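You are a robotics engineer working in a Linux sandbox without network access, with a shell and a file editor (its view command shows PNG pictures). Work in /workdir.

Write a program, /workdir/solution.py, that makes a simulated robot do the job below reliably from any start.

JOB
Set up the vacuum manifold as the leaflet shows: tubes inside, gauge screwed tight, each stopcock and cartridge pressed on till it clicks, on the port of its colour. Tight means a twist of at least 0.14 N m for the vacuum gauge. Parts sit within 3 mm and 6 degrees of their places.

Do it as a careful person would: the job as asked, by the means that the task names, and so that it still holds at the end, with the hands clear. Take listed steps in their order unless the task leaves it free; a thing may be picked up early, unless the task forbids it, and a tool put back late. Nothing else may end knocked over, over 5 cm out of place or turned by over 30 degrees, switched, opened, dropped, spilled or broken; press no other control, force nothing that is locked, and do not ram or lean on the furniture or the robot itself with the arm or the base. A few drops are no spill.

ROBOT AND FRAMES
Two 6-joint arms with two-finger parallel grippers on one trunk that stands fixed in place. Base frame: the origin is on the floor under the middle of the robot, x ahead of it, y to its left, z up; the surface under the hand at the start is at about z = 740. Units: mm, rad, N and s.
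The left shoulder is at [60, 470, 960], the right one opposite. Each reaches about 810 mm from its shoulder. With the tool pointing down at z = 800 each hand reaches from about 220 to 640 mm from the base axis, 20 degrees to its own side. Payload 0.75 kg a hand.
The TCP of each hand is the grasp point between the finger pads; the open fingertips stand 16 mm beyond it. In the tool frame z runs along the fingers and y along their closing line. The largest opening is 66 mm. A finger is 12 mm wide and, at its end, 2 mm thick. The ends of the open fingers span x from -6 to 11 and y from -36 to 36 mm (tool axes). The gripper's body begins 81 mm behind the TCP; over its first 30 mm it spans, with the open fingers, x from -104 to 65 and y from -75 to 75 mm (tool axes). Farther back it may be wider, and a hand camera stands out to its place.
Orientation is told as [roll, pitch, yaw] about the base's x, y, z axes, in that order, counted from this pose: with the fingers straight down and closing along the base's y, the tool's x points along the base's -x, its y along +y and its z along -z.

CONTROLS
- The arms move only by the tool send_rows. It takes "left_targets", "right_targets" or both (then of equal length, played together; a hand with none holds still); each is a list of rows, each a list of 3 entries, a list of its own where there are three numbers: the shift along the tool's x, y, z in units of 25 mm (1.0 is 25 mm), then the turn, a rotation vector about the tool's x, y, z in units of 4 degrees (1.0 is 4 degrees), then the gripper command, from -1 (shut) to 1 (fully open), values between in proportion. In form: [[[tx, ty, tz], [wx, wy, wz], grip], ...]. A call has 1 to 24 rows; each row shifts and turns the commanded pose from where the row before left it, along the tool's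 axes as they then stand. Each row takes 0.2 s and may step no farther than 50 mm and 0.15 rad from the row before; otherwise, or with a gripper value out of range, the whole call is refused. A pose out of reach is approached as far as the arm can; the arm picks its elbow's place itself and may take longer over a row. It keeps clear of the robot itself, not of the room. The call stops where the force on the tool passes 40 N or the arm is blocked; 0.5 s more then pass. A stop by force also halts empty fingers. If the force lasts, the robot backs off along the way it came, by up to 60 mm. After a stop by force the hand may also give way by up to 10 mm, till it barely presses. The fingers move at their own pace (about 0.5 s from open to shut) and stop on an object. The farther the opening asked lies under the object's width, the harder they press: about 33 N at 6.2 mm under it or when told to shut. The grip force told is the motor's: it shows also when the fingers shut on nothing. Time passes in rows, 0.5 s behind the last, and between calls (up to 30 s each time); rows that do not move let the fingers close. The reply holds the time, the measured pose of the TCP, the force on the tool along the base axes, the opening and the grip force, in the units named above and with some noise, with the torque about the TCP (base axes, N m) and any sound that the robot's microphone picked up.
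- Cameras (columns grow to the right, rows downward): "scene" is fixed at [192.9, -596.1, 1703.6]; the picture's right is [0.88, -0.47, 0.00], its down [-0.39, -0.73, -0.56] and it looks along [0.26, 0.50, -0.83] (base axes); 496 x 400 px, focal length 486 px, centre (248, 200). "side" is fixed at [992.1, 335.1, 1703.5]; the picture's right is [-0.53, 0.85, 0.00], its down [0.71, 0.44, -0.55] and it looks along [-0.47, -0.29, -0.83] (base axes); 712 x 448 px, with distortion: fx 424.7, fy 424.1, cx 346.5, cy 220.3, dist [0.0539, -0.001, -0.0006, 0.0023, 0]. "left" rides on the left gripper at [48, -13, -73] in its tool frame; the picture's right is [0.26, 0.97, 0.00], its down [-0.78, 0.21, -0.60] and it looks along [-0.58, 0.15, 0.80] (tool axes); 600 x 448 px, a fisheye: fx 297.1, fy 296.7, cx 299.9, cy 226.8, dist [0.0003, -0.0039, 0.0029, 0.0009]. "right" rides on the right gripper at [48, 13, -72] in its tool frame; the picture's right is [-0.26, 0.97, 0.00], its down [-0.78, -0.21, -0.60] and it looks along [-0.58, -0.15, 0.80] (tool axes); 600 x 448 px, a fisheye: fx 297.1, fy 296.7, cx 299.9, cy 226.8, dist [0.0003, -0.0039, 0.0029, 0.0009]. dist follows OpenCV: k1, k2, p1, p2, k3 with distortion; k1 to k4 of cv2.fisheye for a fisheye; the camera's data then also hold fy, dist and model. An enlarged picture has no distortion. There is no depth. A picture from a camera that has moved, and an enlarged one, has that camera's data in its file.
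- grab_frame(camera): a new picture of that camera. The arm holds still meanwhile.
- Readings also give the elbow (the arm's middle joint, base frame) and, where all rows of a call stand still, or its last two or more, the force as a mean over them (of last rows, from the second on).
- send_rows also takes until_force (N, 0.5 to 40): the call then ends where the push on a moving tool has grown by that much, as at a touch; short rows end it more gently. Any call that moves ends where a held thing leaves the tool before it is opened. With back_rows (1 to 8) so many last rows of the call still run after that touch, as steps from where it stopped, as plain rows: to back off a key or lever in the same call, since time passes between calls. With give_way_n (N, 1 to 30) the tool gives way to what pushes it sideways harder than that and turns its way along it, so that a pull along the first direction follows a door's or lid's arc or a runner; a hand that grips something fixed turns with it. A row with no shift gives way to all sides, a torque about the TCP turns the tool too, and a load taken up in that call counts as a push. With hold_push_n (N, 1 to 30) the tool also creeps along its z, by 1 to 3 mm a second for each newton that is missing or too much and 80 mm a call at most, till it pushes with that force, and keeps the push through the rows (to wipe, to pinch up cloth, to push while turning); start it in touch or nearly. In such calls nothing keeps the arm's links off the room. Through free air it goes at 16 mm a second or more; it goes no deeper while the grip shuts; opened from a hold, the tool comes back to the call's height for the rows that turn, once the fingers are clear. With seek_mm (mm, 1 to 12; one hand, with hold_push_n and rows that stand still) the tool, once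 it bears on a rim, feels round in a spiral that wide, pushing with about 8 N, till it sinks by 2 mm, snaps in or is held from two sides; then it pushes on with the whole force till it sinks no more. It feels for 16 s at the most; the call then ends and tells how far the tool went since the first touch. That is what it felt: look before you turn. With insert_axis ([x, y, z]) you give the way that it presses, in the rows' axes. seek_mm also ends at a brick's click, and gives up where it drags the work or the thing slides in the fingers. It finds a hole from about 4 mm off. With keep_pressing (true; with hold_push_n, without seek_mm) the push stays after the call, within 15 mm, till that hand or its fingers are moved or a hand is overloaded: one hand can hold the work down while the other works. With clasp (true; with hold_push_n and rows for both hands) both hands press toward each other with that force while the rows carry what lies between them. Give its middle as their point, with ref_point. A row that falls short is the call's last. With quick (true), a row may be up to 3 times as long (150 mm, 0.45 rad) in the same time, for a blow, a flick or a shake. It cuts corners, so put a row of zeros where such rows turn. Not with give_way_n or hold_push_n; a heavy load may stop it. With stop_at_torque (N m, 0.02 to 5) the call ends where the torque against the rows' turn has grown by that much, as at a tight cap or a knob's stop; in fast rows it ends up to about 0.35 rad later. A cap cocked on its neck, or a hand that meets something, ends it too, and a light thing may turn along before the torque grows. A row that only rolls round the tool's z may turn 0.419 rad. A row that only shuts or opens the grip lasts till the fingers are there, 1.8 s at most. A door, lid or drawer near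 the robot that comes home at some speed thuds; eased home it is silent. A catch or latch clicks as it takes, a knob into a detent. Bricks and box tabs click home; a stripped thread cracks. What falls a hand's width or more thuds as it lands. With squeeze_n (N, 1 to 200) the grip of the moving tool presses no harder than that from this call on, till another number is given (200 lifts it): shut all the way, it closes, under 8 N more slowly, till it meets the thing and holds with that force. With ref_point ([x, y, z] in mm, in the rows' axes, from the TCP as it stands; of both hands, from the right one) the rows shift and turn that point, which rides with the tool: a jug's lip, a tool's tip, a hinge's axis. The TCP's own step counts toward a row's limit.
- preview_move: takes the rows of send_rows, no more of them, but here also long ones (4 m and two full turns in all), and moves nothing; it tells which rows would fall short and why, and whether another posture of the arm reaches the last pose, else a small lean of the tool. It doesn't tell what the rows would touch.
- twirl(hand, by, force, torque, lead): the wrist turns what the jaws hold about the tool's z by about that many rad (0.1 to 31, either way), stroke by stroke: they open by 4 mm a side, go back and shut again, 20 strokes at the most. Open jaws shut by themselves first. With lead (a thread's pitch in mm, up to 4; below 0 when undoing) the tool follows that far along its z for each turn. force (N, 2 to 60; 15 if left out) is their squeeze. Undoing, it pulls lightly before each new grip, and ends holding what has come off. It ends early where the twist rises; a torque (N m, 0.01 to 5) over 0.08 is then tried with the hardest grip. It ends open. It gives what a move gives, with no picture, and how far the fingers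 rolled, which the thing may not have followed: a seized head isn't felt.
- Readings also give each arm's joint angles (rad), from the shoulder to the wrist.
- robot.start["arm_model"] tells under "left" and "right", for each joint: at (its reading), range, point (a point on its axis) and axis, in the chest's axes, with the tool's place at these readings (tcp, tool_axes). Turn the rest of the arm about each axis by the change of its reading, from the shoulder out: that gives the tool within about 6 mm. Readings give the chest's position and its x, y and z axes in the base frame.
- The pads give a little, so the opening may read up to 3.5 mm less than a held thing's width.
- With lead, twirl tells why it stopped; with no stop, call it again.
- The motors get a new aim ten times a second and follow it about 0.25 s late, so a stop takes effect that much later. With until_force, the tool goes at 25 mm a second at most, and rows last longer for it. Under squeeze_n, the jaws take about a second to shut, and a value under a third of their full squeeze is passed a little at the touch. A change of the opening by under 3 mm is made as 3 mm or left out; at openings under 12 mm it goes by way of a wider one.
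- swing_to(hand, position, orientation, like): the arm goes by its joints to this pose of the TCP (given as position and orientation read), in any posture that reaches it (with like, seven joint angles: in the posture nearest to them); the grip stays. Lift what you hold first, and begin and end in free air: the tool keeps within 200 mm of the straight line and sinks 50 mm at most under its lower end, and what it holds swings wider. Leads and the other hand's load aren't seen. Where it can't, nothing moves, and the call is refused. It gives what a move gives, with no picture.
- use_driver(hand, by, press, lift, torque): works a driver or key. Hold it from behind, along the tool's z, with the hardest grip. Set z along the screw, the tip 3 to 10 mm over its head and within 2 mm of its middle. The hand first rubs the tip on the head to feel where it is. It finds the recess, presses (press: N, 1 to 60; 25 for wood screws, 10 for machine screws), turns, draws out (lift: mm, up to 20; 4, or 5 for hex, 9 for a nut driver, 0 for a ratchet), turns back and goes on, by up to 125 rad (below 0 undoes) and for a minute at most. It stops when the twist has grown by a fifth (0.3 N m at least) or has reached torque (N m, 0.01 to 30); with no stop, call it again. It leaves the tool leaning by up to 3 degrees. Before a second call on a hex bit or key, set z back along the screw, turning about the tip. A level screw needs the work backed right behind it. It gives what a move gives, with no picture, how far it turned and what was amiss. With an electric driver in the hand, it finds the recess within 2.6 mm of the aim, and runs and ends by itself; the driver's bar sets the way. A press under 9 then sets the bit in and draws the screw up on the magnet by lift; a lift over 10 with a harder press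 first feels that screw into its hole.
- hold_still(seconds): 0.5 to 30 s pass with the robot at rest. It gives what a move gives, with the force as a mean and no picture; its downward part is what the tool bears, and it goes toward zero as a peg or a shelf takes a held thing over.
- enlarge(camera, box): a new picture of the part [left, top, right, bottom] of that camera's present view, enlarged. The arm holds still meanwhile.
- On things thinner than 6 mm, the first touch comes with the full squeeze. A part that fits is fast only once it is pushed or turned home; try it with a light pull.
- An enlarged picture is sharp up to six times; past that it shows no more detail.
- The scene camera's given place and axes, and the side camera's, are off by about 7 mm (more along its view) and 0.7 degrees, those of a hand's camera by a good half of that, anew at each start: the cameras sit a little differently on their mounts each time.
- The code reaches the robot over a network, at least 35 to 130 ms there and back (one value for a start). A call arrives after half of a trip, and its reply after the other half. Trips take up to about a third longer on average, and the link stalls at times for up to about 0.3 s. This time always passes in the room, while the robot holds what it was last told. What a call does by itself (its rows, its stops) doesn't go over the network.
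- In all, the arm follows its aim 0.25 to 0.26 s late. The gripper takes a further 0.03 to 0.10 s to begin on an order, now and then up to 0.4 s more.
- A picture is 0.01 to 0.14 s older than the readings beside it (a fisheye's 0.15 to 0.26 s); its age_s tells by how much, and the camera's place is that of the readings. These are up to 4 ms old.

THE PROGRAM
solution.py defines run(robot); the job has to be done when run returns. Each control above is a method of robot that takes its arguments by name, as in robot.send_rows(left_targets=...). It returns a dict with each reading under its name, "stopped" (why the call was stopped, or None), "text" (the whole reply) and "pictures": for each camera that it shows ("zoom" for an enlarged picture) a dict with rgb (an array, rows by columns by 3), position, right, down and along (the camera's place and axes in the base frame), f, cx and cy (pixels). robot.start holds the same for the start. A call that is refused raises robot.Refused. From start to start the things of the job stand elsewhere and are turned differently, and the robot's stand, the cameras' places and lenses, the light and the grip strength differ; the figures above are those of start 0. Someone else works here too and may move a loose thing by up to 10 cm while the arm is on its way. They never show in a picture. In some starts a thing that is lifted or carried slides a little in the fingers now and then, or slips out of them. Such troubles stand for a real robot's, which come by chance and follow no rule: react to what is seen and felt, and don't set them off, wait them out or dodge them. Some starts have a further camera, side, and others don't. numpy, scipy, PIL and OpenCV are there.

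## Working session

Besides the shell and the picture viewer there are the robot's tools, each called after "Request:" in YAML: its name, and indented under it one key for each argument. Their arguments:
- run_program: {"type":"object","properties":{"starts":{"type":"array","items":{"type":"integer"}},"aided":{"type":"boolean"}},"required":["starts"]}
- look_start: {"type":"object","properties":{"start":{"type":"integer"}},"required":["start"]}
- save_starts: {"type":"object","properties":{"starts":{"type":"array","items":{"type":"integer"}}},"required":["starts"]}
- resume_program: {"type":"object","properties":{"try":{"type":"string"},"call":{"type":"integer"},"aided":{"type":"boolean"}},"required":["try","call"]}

Start 0 reads:
time_s: 0.0
left_position: [289.9, 15.8, 1058.4]
left_orientation: [0.014, 0.005, 0.0]
left_contact_force: [0.5, 0.9, 0.0]
left_wrist_torque: [0.0, -0.03, -0.02]
left_finger_gap: 65.9
left_grasp_force: 0.0
left_joint angles: [1.101, 0.639, 0.0, 0.616, 0.0, 1.901, 1.101]
left_elbow: [162.0, 268.1, 1165.1]
right_position: [350.0, -292.9, 1052.4]
right_orientation: [-0.005, 0.009, 0.002]
right_contact_force: [0.2, 0.2, -0.3]
right_wrist_torque: [0.0, 0.01, -0.03]
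right_finger_gap: 65.9
right_grasp_force: 0.0
right_joint angles: [0.548, -0.058, 0.0, 1.663, 0.0, 1.546, 0.546]
right_elbow: [96.1, -447.9, 1262.9]
chest position: [0.1, 0.3, 959.8]
chest axes: [[1.0, 0.0, 0.0], [0.0, 1.0, 0.0], [0.0, 0.0, 1.0]]
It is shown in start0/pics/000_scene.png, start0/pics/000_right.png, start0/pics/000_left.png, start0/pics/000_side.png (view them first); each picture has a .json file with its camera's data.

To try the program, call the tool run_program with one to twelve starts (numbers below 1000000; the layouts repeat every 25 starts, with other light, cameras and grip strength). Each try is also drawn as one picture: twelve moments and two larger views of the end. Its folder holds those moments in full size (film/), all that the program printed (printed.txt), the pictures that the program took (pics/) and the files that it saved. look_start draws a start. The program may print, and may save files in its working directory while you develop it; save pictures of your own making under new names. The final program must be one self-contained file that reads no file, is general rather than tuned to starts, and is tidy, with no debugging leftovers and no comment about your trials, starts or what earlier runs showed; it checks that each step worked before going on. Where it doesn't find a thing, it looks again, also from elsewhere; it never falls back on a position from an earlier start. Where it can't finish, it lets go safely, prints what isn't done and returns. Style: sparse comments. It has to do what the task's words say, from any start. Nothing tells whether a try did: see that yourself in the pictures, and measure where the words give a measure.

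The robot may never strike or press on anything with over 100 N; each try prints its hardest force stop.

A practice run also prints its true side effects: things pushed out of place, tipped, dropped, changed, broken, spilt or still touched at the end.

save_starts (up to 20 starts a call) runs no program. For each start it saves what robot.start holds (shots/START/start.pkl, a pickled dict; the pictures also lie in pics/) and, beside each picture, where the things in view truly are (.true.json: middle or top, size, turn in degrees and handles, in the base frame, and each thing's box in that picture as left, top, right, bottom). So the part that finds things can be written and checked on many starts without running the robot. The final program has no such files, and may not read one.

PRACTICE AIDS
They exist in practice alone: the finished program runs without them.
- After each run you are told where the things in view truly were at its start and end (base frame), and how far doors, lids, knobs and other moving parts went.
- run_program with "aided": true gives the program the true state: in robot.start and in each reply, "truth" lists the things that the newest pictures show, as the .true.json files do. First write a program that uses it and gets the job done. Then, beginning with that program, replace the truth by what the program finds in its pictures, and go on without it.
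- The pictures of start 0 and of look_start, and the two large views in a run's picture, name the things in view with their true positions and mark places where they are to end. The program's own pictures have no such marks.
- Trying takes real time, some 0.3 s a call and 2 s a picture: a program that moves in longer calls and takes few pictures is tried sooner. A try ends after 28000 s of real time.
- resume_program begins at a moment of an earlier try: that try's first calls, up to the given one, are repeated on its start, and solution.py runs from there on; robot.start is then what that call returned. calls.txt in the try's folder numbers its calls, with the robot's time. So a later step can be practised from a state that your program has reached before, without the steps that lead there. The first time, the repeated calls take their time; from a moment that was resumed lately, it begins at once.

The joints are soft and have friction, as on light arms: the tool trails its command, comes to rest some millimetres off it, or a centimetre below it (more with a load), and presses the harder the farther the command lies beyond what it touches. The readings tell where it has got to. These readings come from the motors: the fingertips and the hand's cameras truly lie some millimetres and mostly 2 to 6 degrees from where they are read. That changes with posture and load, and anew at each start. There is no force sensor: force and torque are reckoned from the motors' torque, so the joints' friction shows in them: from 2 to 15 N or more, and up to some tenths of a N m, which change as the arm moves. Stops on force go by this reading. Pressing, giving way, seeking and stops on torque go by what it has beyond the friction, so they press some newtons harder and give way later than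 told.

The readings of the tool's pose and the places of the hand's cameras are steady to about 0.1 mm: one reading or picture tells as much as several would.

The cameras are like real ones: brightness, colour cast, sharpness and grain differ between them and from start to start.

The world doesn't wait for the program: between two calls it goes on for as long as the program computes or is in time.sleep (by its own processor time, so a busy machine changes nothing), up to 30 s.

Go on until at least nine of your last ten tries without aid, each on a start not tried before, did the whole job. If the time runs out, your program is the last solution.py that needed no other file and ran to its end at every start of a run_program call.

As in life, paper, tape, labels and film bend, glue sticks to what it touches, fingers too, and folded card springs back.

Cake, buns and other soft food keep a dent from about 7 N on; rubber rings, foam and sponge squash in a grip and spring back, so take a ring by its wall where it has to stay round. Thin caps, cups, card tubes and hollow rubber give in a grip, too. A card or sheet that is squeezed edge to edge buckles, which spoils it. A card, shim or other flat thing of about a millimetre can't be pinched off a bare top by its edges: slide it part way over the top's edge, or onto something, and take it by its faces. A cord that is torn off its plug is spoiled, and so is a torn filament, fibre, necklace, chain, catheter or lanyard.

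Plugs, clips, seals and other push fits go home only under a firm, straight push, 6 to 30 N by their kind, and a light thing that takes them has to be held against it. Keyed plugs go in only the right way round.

```bash
cd /workdir; ls -laR . | head -50; cat start0/pics/*.json; nproc; free -g; python3 -V; pip list 2>/dev/null
```

```text
.:
total 16
drwxr-xr-x  4 agent agent 4096 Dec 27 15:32 .
drwxr-xr-x 22 root  root  4096 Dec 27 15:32 ..
drwxr-xr-x  2 agent agent 4096 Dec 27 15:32 pics
drwxr-xr-x  3 agent agent 4096 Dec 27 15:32 start0

./pics:
total 8
drwxr-xr-x 2 agent agent 4096 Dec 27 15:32 .
drwxr-xr-x 4 agent agent 4096 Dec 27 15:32 ..

./start0:
total 12
drwxr-xr-x 3 agent agent 4096 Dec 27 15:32 .
drwxr-xr-x 4 agent agent 4096 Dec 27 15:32 ..
drwxr-xr-x 2 agent agent 4096 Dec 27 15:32 pics

./start0/pics:
total 1544
drwxr-xr-x 2 agent agent   4096 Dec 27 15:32 .
drwxr-xr-x 3 agent agent   4096 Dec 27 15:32 ..
-rw-r--r-- 1 agent agent    268 Jan  1  1970 000_left.json
-rw-r--r-- 1 agent agent 376731 Jan  1  1970 000_left.png
-rw-r--r-- 1 agent agent    274 Jan  1  1970 000_right.json
-rw-r--r-- 1 agent agent 393605 Jan  1  1970 000_right.png
-rw-r--r-- 1 agent agent    196 Jan  1  1970 000_scene.json
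-rw-r--r-- 1 agent agent 306487 Jan  1  1970 000_scene.png
-rw-r--r-- 1 agent agent    273 Jan  1  1970 000_side.json
-rw-r--r-- 1 agent agent 473683 Jan  1  1970 000_side.png
{"position": [242.8, 3.2, 1130.1], "right": [-0.2564, 0.9665, 0.015], "down": [0.7795, 0.1976, 0.5944], "along": [0.5715, 0.1639, -0.804], "f": 297.1, "cx": 299.9, "cy": 226.8, "fy": 296.7, "dist": [0.0003, -0.0039, 0.0029, 0.0009], "model": "fisheye", "age_s": 0.192}{"position": [301.8, -280.1, 1127.0], "right": [0.2539, 0.9672, -0.0074], "down": [0.7817, -0.2007, 0.5905], "along": [0.5697, -0.1557, -0.807], "f": 297.1, "cx": 299.9, "cy": 226.8, "fy": 296.7, "dist": [0.0003, -0.0039, 0.0029, 0.0009], "model": "fisheye", "age_s": 0.183}{"position": [192.9, -596.1, 1703.6], "right": [0.8837, -0.4681, 0.0], "down": [-0.3874, -0.7313, -0.5613], "along": [0.2627, 0.496, -0.8276], "f": 485.8, "cx": 248.0, "cy": 200.0, "age_s": 0.113}{"position": [992.1, 335.1, 1703.5], "right": [-0.5297, 0.8482, 0.0], "down": [0.7079, 0.442, -0.5509], "along": [-0.4673, -0.2918, -0.8346], "f": 424.7, "cx": 346.5, "cy": 220.3, "fy": 424.1, "dist": [0.0539, -0.001, -0.0006, 0.0023, 0], "model": "radial", "age_s": 0.113}2
               total        used        free      shared  buff/cache   available
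Mem:               3           0           3           0           0           3
Swap:              0           0           0
Python 3.13.15
```

View /workdir/start0/pics/000_scene.png

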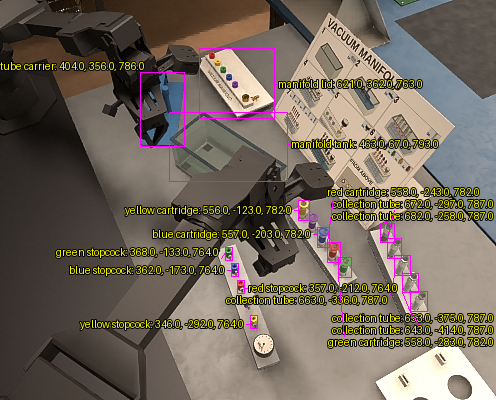

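View /workdir/start0/pics/000_right.png

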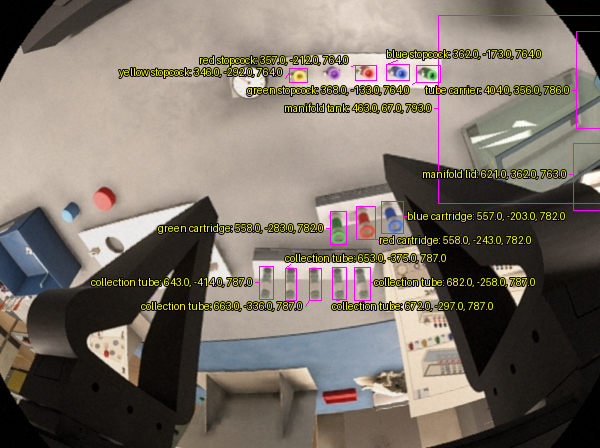

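View /workdir/start0/pics/000_left.png

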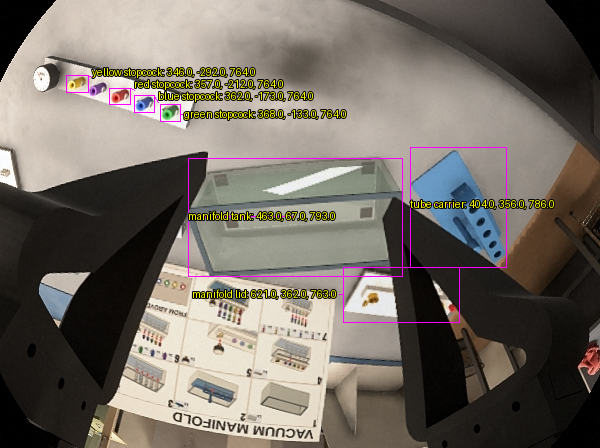

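View /workdir/start0/pics/000_side.png

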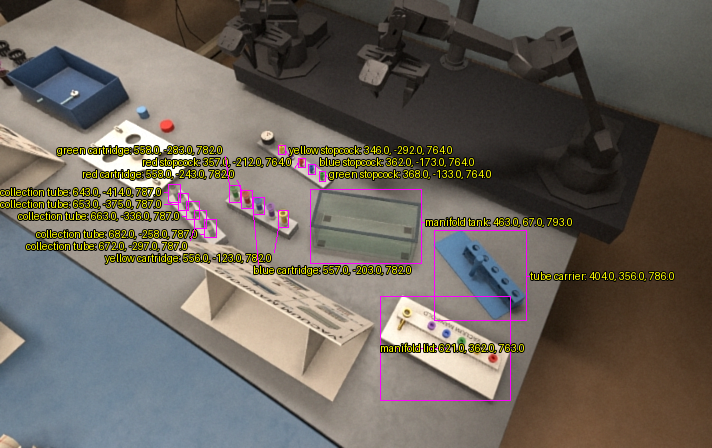

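Request:
save_starts:
  starts: [0,1,2,3,4,5,6,7,8,9,10,11,12]

```text
shots/0: start.pkl, pics/000_scene.true.json, pics/000_right.true.json, pics/000_left.true.json, pics/000_side.true.json
shots/1: start.pkl, pics/000_scene.true.json, pics/000_right.true.json, pics/000_left.true.json, pics/000_side.true.json
shots/2: start.pkl, pics/000_scene.true.json, pics/000_right.true.json, pics/000_left.true.json, pics/000_side.true.json
shots/3: start.pkl, pics/000_scene.true.json, pics/000_right.true.json, pics/000_left.true.json, pics/000_side.true.json
shots/4: start.pkl, pics/000_scene.true.json, pics/000_right.true.json, pics/000_left.true.json, pics/000_side.true.json
shots/5: start.pkl, pics/000_scene.true.json, pics/000_right.true.json, pics/000_left.true.json, pics/000_side.true.json
shots/6: start.pkl, pics/000_scene.true.json, pics/000_right.true.json, pics/000_left.true.json, pics/000_side.true.json
shots/7: start.pkl, pics/000_scene.true.json, pics/000_right.true.json, pics/000_left.true.json, pics/000_side.true.json
shots/8: start.pkl, pics/000_scene.true.json, pics/000_right.true.json, pics/000_left.true.json, pics/000_side.true.json
shots/9: start.pkl, pics/000_scene.true.json, pics/000_right.true.json, pics/000_left.true.json, pics/000_side.true.json
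shots/10: start.pkl, pics/000_scene.true.json, pics/000_right.true.json, pics/000_left.true.json, pics/000_side.true.json
shots/11: start.pkl, pics/000_scene.true.json, pics/000_right.true.json, pics/000_left.true.json, pics/000_side.true.json
shots/12: start.pkl, pics/000_scene.true.json, pics/000_right.true.json, pics/000_left.true.json, pics/000_side.true.json
```

```bash
cd /workdir; cat > solution.py <<'EOF'
import numpy as np, pickle
def run(robot):
    s=robot.start
    for k,v in s.items():
        if k!='pictures': print(k, v)
    print(dir(robot))
    r=robot.enlarge(camera='scene', box=[270,10,465,210])
    print(r['text'])
    r=robot.enlarge(camera='left', box=[100,250,350,448])
    print(r['text'])
    print({k:v for k,v in r['pictures']['zoom'].items() if k!='rgb'}, r['pictures']['zoom']['rgb'].shape)
    r=robot.enlarge(camera='scene', box=[300,30,400,130])
    r=robot.enlarge(camera='scene', box=[360,70,460,170])
    r=robot.enlarge(camera='scene', box=[280,80,380,180])
    r=robot.enlarge(camera='scene', box=[330,120,430,220])
EOF
```

```text
(no output)
```

Request:
run_program:
  starts: [0]
  aided: true

```text
start 0: the program ran to its end; ended at 0 s after 6 calls; force stops 0; side effects: none; picture: runs/002_start0/film.png
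truly, at the start (base frame, mm): manifold tank middle [463.0, 67.0, 793.0], turned -68.0 degrees; tube carrier middle [404.0, 356.0, 786.0], turned -118.0 degrees; manifold lid middle [621.0, 362.0, 763.0], turned -88.0 degrees; collection tube middle [682.0, -258.0, 787.0], turned -104.0 degrees; collection tube middle [672.0, -297.0, 787.0], turned -104.0 degrees; collection tube middle [663.0, -336.0, 787.0], turned -104.0 degrees; collection tube middle [653.0, -375.0, 787.0], turned -104.0 degrees; collection tube middle [643.0, -414.0, 787.0], turned -104.0 degrees; red stopcock middle [357.0, -212.0, 764.0], turned -98.0 degrees; red cartridge middle [558.0, -243.0, 782.0], turned -89.0 degrees; yellow stopcock middle [346.0, -292.0, 764.0], turned -98.0 degrees; yellow cartridge middle [556.0, -123.0, 782.0], turned -89.0 degrees; green stopcock middle [368.0, -133.0, 764.0], turned -98.0 degrees; green cartridge middle [558.0, -283.0, 782.0], turned -89.0 degrees; blue stopcock middle [362.0, -173.0, 764.0], turned -98.0 degrees; blue cartridge middle [557.0, -203.0, 782.0], turned -89.0 degrees
truly, at the end (base frame, mm): manifold tank middle [463.0, 67.0, 793.0], turned -68.0 degrees; tube carrier middle [404.0, 356.0, 786.0], turned -118.0 degrees; manifold lid middle [621.0, 362.0, 763.0], turned -88.0 degrees; collection tube middle [682.0, -258.0, 787.0], turned -104.0 degrees; collection tube middle [672.0, -297.0, 787.0], turned -104.0 degrees; collection tube middle [663.0, -336.0, 787.0], turned -104.0 degrees; collection tube middle [653.0, -375.0, 787.0], turned -104.0 degrees; collection tube middle [643.0, -414.0, 787.0], turned -104.0 degrees; red stopcock middle [357.0, -212.0, 764.0], turned -98.0 degrees; red cartridge middle [558.0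, -243.0, 782.0], turned -89.0 degrees; yellow stopcock middle [346.0, -292.0, 764.0], turned -98.0 degrees; yellow cartridge middle [556.0, -123.0, 782.0], turned -89.0 degrees; green stopcock middle [368.0, -133.0, 764.0], turned -98.0 degrees; green cartridge middle [558.0, -283.0, 782.0], turned -89.0 degrees; blue stopcock middle [362.0, -173.0, 764.0], turned -98.0 degrees; blue cartridge middle [557.0, -203.0, 782.0], turned -89.0 degrees
], 'yaw': -98.0, 'tilt': 0, 'foot_top_z': [747.0, 782.0]}, {'name': 'blue cartridge', 'centre': [557.0, -203.0, 782.0], 'size': [21.0, 21.0, 75.0], 'yaw': -89.0, 'tilt': 0, 'foot_top_z': [745.0, 820.0]}]
arm_model {'left': {'at': [1.102, 0.63931, 0.0, 0.6161, -0.00017, 1.90119, 1.1013], 'range': [[-3.05433, 3.05433], [-1.81514, 1.22173], [0.0, 0.0], [0.03491, 3.10669], [-3.05433, 3.05433], [-1.8326, 2.19911], [-3.05433, 3.05433]], 'point': [[60.0, 470.0, -48.1], [60.0, 470.0, 0.0], [60.0, 470.0, 0.0], [162.5, 267.7, 205.2], [248.4, 98.1, 267.2], [291.3, 13.2, 298.2], [290.6, 14.7, 193.5]], 'axis': [[0.0, 0.0, -1.0], [0.8921, 0.4518, 0.0], [0.0, 0.0, 0.0], [0.8921, 0.4518, 0.0], [-0.4295, 0.8481, -0.3101], [0.8921, 0.4518, 0.0001], [0.0067, -0.0135, 0.9999]], 'slides': [False, False, False, False, False, False, False], 'tcp': [290.1, 15.9, 98.5], 'tool_axes': [[-1.0, -0.0002, 0.0059], [-0.0001, 0.9999, 0.0135], [-0.0059, 0.0135, -0.9999]]}, 'right': {'at': [0.54838, -0.05777, 0.0, 1.664, 0.00035, 1.54636, 0.54576], 'range': [[-3.05433, 3.05433], [-1.81514, 1.22173], [0.0, 0.0], [0.03491, 3.10669], [-3.05433, 3.05433], [-1.8326, 2.19911], [-3.05433, 3.05433]], 'point': [[60.0, -470.0, -48.0], [60.0, -470.0, 0.0], [60.0, -470.0, 0.0], [95.9, -448.1, 302.9], [266.5, -343.9, 295.9], [351.8, -291.8, 292.3], [350.8, -292.3, 187.6]], 'axis':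 [[0.0, 0.0, 1.0], [-0.5213, 0.8534, 0.0], [0.0, 0.0, 0.0], [-0.5213, 0.8534, 0.0], [0.8529, 0.521, -0.0353], [-0.5213, 0.8534, 0.0004], [-0.0094, -0.0053, -0.9999]], 'slides': [False, False, False, False, False, False, False], 'tcp': [350.0, -292.8, 92.6], 'tool_axes': [[-1.0, -0.0018, 0.0086], [-0.0019, 1.0, -0.0053], [-0.0086, -0.0053, -0.9999]]}}
['Refused', '__class__', '__delattr__', '__dict__', '__dir__', '__doc__', '__eq__', '__firstlineno__', '__format__', '__ge__', '__getattr__', '__getattribute__', '__getstate__', '__gt__', '__hash__', '__init__', '__init_subclass__', '__le__', '__lt__', '__module__', '__ne__', '__new__', '__reduce__', '__reduce_ex__', '__repr__', '__setattr__', '__sizeof__', '__static_attributes__', '__str__', '__subclasshook__', '__weakref__', '_answer', '_n', 'start']
2.00 times; it has an f, cx and cy of its own
1.60 times; it has an f, cx and cy of its own
{'position': array([ 242.8,    3.2, 1130.1]), 'right': array([-0.2564,  0.9665,  0.015 ]), 'down': array([0.7795, 0.1976, 0.5944]), 'along': array([ 0.5715,  0.1639, -0.804 ]), 'f': 474.6, 'cx': 499.3, 'cy': 4.2, 'age_s': 0.182} (600, 600, 3)
```

```bash
cd /workdir; ls -R runs/002_start0; cat runs/002_start0/printed.txt | head -30; cat runs/002_start0/calls.txt; cat shots/0/pics/000_side.true.json
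```

```text
runs/002_start0:
calls.txt
film
film.png
pics
printed.txt
solution.py

runs/002_start0/film:
00_0s.png
01_0s.png
02_0s.png
03_0s.png
04_0s.png
05_0s.png
06_0s.png
07_0s.png
08_0s.png
09_0s.png
10_0s.png
11_0s.png

runs/002_start0/pics:
000_left.json
000_left.png
000_right.json
000_right.png
000_scene.json
000_scene.png
000_side.json
000_side.png
001_zoom.json
001_zoom.png
002_zoom.json
002_zoom.png
003_zoom.json
003_zoom.png
004_zoom.json
004_zoom.png
005_zoom.json
005_zoom.png
006_zoom.json
006_zoom.png
stopped None
text time_s: 0.0
left_position: [289.9, 15.8, 1058.4]
left_orientation: [0.014, 0.005, 0.0]
left_contact_force: [0.5, 0.9, 0.0]
left_wrist_torque: [0.0, -0.03, -0.02]
left_finger_gap: 65.9
left_grasp_force: 0.0
left_joint angles: [1.101, 0.639, 0.0, 0.616, 0.0, 1.901, 1.101]
left_elbow: [162.0, 268.1, 1165.1]
right_position: [350.0, -292.9, 1052.4]
right_orientation: [-0.005, 0.009, 0.002]
right_contact_force: [0.2, 0.2, -0.3]
right_wrist_torque: [0.0, 0.01, -0.03]
right_finger_gap: 65.9
right_grasp_force: 0.0
right_joint angles: [0.548, -0.058, 0.0, 1.663, 0.0, 1.546, 0.546]
right_elbow: [96.1, -447.9, 1262.9]
chest position: [0.1, 0.3, 959.8]
chest axes: [[1.0, 0.0, 0.0], [0.0, 1.0, 0.0], [0.0, 0.0, 1.0]]
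time_s 0.0
left_position [289.9, 15.8, 1058.4]
left_orientation [0.014, 0.005, 0.0]
left_contact_force [0.5, 0.9, 0.0]
left_wrist_torque [0.0, -0.03, -0.02]
left_finger_gap 65.9
left_grasp_force 0.0
left_joint angles [1.101, 0.639, 0.0, 0.616, 0.0, 1.901, 1.101]
left_elbow [162.0, 268.1, 1165.1]
right_position [350.0, -292.9, 1052.4]
1 0.1 s enlarge
2 0.1 s enlarge
3 0.1 s enlarge
4 0.2 s enlarge
5 0.2 s enlarge
6 0.3 s enlarge
{"time_s": 0.0, "things": [{"name": "manifold tank", "centre": [463.0, 67.0, 793.0], "size": [260.0, 116.0, 105.0], "yaw": -68.0, "tilt": 0, "foot_top_z": [740.0, 845.0], "box": [310, 189, 421, 263]}, {"name": "tube carrier", "centre": [404.0, 356.0, 786.0], "size": [238.0, 94.0, 92.0], "yaw": -118.0, "tilt": 0, "foot_top_z": [740.0, 832.0], "box": [434, 230, 526, 320]}, {"name": "manifold lid", "centre": [621.0, 362.0, 763.0], "size": [260.0, 116.0, 47.0], "yaw": -88.0, "tilt": 0, "foot_top_z": [740.0, 787.0], "box": [380, 296, 510, 400]}, {"name": "collection tube", "centre": [682.0, -258.0, 787.0], "size": [16.0, 16.0, 85.0], "yaw": -104.0, "tilt": 0, "foot_top_z": [745.0, 830.0], "box": [204, 219, 216, 237]}, {"name": "collection tube", "centre": [672.0, -297.0, 787.0], "size": [16.0, 16.0, 85.0], "yaw": -104.0, "tilt": 0, "foot_top_z": [745.0, 830.0], "box": [194, 210, 206, 228]}, {"name": "collection tube", "centre": [663.0, -336.0, 787.0], "size": [16.0, 16.0, 85.0], "yaw": -104.0, "tilt": 0, "foot_top_z": [745.0, 830.0], "box": [186, 201, 199, 219]}, {"name": "collection tube", "centre": [653.0, -375.0, 787.0], "size": [16.0, 16.0, 85.0], "yaw": -104.0, "tilt": 0, "foot_top_z": [745.0, 830.0], "box": [178, 193, 188, 210]}, {"name": "collection tube", "centre": [643.0, -414.0, 787.0], "size": [16.0, 16.0, 85.0], "yaw": -104.0, "tilt": 0, "foot_top_z":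 [745.0, 830.0], "box": [168, 184, 180, 202]}, {"name": "red stopcock", "centre": [357.0, -212.0, 764.0], "size": [21.0, 14.0, 35.0], "yaw": -98.0, "tilt": 0, "foot_top_z": [747.0, 782.0], "box": [298, 158, 305, 167]}, {"name": "red cartridge", "centre": [558.0, -243.0, 782.0], "size": [21.0, 21.0, 75.0], "yaw": -89.0, "tilt": 0, "foot_top_z": [745.0, 820.0], "box": [241, 190, 252, 208]}, {"name": "yellow stopcock", "centre": [346.0, -292.0, 764.0], "size": [21.0, 14.0, 35.0], "yaw": -98.0, "tilt": 0, "foot_top_z": [747.0, 782.0], "box": [278, 145, 285, 154]}, {"name": "yellow cartridge", "centre": [556.0, -123.0, 782.0], "size": [21.0, 21.0, 75.0], "yaw": -89.0, "tilt": 0, "foot_top_z": [745.0, 820.0], "box": [278, 210, 288, 227]}, {"name": "green stopcock", "centre": [368.0, -133.0, 764.0], "size": [21.0, 14.0, 35.0], "yaw": -98.0, "tilt": 0, "foot_top_z": [747.0, 782.0], "box": [319, 171, 325, 181]}, {"name": "green cartridge", "centre": [558.0, -283.0, 782.0], "size": [21.0, 21.0, 75.0], "yaw": -89.0, "tilt": 0, "foot_top_z": [745.0, 820.0], "box": [229, 185, 240, 202]}, {"name": "blue stopcock", "centre": [362.0, -173.0, 764.0], "size": [21.0, 14.0, 35.0], "yaw": -98.0, "tilt": 0, "foot_top_z": [747.0, 782.0], "box": [308, 164, 315, 174]}, {"name": "blue cartridge", "centre": [557.0, -203.0, 782.0], "size": [21.0, 21.0, 75.0], "yaw": -89.0, "tilt": 0, "foot_top_z": [745.0, 820.0], "box": [253, 197, 264, 214]}]}
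```

View /workdir/runs/002_start0/pics/001_zoom.png

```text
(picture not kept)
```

View /workdir/runs/002_start0/pics/002_zoom.png

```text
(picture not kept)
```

View /workdir/runs/002_start0/film.png

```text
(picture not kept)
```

```bash
cd /workdir; cat > solution.py <<'EOF'
import numpy as np, pickle
def run(robot):
    s=robot.start
    for b in ([260,350,330,420],[200,345,270,415],[130,340,200,410],[265,305,335,375],[200,305,270,375],[140,295,210,365],[270,265,340,335],[200,265,270,335],[150,250,220,320],
       [400,140,530,270],[340,250,440,350],[20,40,120,140],[100,60,200,160],[180,120,420,300]):
        r=robot.enlarge(camera='left', box=b)
    for b in ([220,40,320,140],[330,30,430,130],[310,170,410,270],[250,220,380,320]):
        r=robot.enlarge(camera='right', box=b)
    for b in ([375,290,515,405],[425,225,535,325],[305,180,430,270]):
        r=robot.enlarge(camera='side', box=b)
EOF
```

```text
(no output)
```

Request:
run_program:
  starts: [0]
  aided: true

```text
start 0: the program ran to its end; ended at 1 s after 21 calls; force stops 0; side effects: none; picture: runs/003_start0/film.png
truly, at the start (base frame, mm): manifold tank middle [463.0, 67.0, 793.0], turned -68.0 degrees; tube carrier middle [404.0, 356.0, 786.0], turned -118.0 degrees; manifold lid middle [621.0, 362.0, 763.0], turned -88.0 degrees; collection tube middle [682.0, -258.0, 787.0], turned -104.0 degrees; collection tube middle [672.0, -297.0, 787.0], turned -104.0 degrees; collection tube middle [663.0, -336.0, 787.0], turned -104.0 degrees; collection tube middle [653.0, -375.0, 787.0], turned -104.0 degrees; collection tube middle [643.0, -414.0, 787.0], turned -104.0 degrees; red stopcock middle [357.0, -212.0, 764.0], turned -98.0 degrees; red cartridge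 middle [558.0, -243.0, 782.0], turned -89.0 degrees; yellow stopcock middle [346.0, -292.0, 764.0], turned -98.0 degrees; yellow cartridge middle [556.0, -123.0, 782.0], turned -89.0 degrees; green stopcock middle [368.0, -133.0, 764.0], turned -98.0 degrees; green cartridge middle [558.0, -283.0, 782.0], turned -89.0 degrees; blue stopcock middle [362.0, -173.0, 764.0], turned -98.0 degrees; blue cartridge middle [557.0, -203.0, 782.0], turned -89.0 degrees
truly, at the end (base frame, mm): manifold tank middle [463.0, 67.0, 793.0], turned -68.0 degrees; tube carrier middle [404.0, 356.0, 786.0], turned -118.0 degrees; manifold lid middle [621.0, 362.0, 763.0], turned -88.0 degrees; collection tube middle [682.0, -258.0, 787.0], turned -104.0 degrees; collection tube middle [672.0, -297.0, 787.0], turned -104.0 degrees; collection tube middle [663.0, -336.0, 787.0], turned -104.0 degrees; collection tube middle [653.0, -375.0, 787.0], turned -104.0 degrees; collection tube middle [643.0, -414.0, 787.0], turned -104.0 degrees; red stopcock middle [357.0, -212.0, 764.0], turned -98.0 degrees; red cartridge middle [558.0, -243.0, 782.0], turned -89.0 degrees; yellow stopcock middle [346.0, -292.0, 764.0], turned -98.0 degrees; yellow cartridge middle [556.0, -123.0, 782.0], turned -89.0 degrees; green stopcock middle [368.0, -133.0, 764.0], turned -98.0 degrees; green cartridge middle [558.0, -283.0, 782.0], turned -89.0 degrees; blue stopcock middle [362.0, -173.0, 764.0], turned -98.0 degrees; blue cartridge middle [557.0, -203.0, 782.0], turned -89.0 degrees
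```

```bash
cd /workdir; mkdir -p tmp; cat > mont.py <<'EOF'
import sys, cv2, numpy as np
def mont(files, out, cols=3, size=None, rot=False, labels=True):
    ims=[cv2.imread(f) if isinstance(f,str) else f for f in files]
    if rot: ims=[cv2.rotate(i,cv2.ROTATE_180) for i in ims]
    if size: ims=[cv2.resize(i,(size,int(size*i.shape[0]/i.shape[1])),interpolation=cv2.INTER_AREA if size<i.shape[1] else cv2.INTER_CUBIC) for i in ims]
    h=max(i.shape[0] for i in ims); w=max(i.shape[1] for i in ims)
    rows=(len(ims)+cols-1)//cols
    M=np.zeros((rows*h,cols*w,3),np.uint8)
    for k,i in enumerate(ims):
        y,x=k//cols*h,k%cols*w
        M[y:y+i.shape[0],x:x+i.shape[1]]=i
        if labels and isinstance(files[k],str):
            cv2.putText(M,'/'.join(files[k].split('/')[-3::2])[:-4],(x+3,y+14),cv2.FONT_HERSHEY_SIMPLEX,0.45,(0,255,255),1)
    cv2.imwrite(out,M)
if __name__=='__main__':
    import argparse
    p=argparse.ArgumentParser(); p.add_argument('files',nargs='+'); p.add_argument('-o',default='tmp/m.png'); p.add_argument('-c',type=int,default=3); p.add_argument('-s',type=int); p.add_argument('-r',action='store_true')
    a=p.parse_args(); mont(a.files,a.o,a.c,a.s,a.r)
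EOF
P=runs/003_start0/pics; python3 mont.py $P/00[1-9]_zoom.png -r -o tmp/a.png -s 520; python3 mont.py $P/01[0-8]_zoom.png -o tmp/b.png -s 520;  python3 mont.py $P/019_zoom.png $P/02[0-1]_zoom.png -o tmp/c.png -s 600
```

```text
(no output)
```

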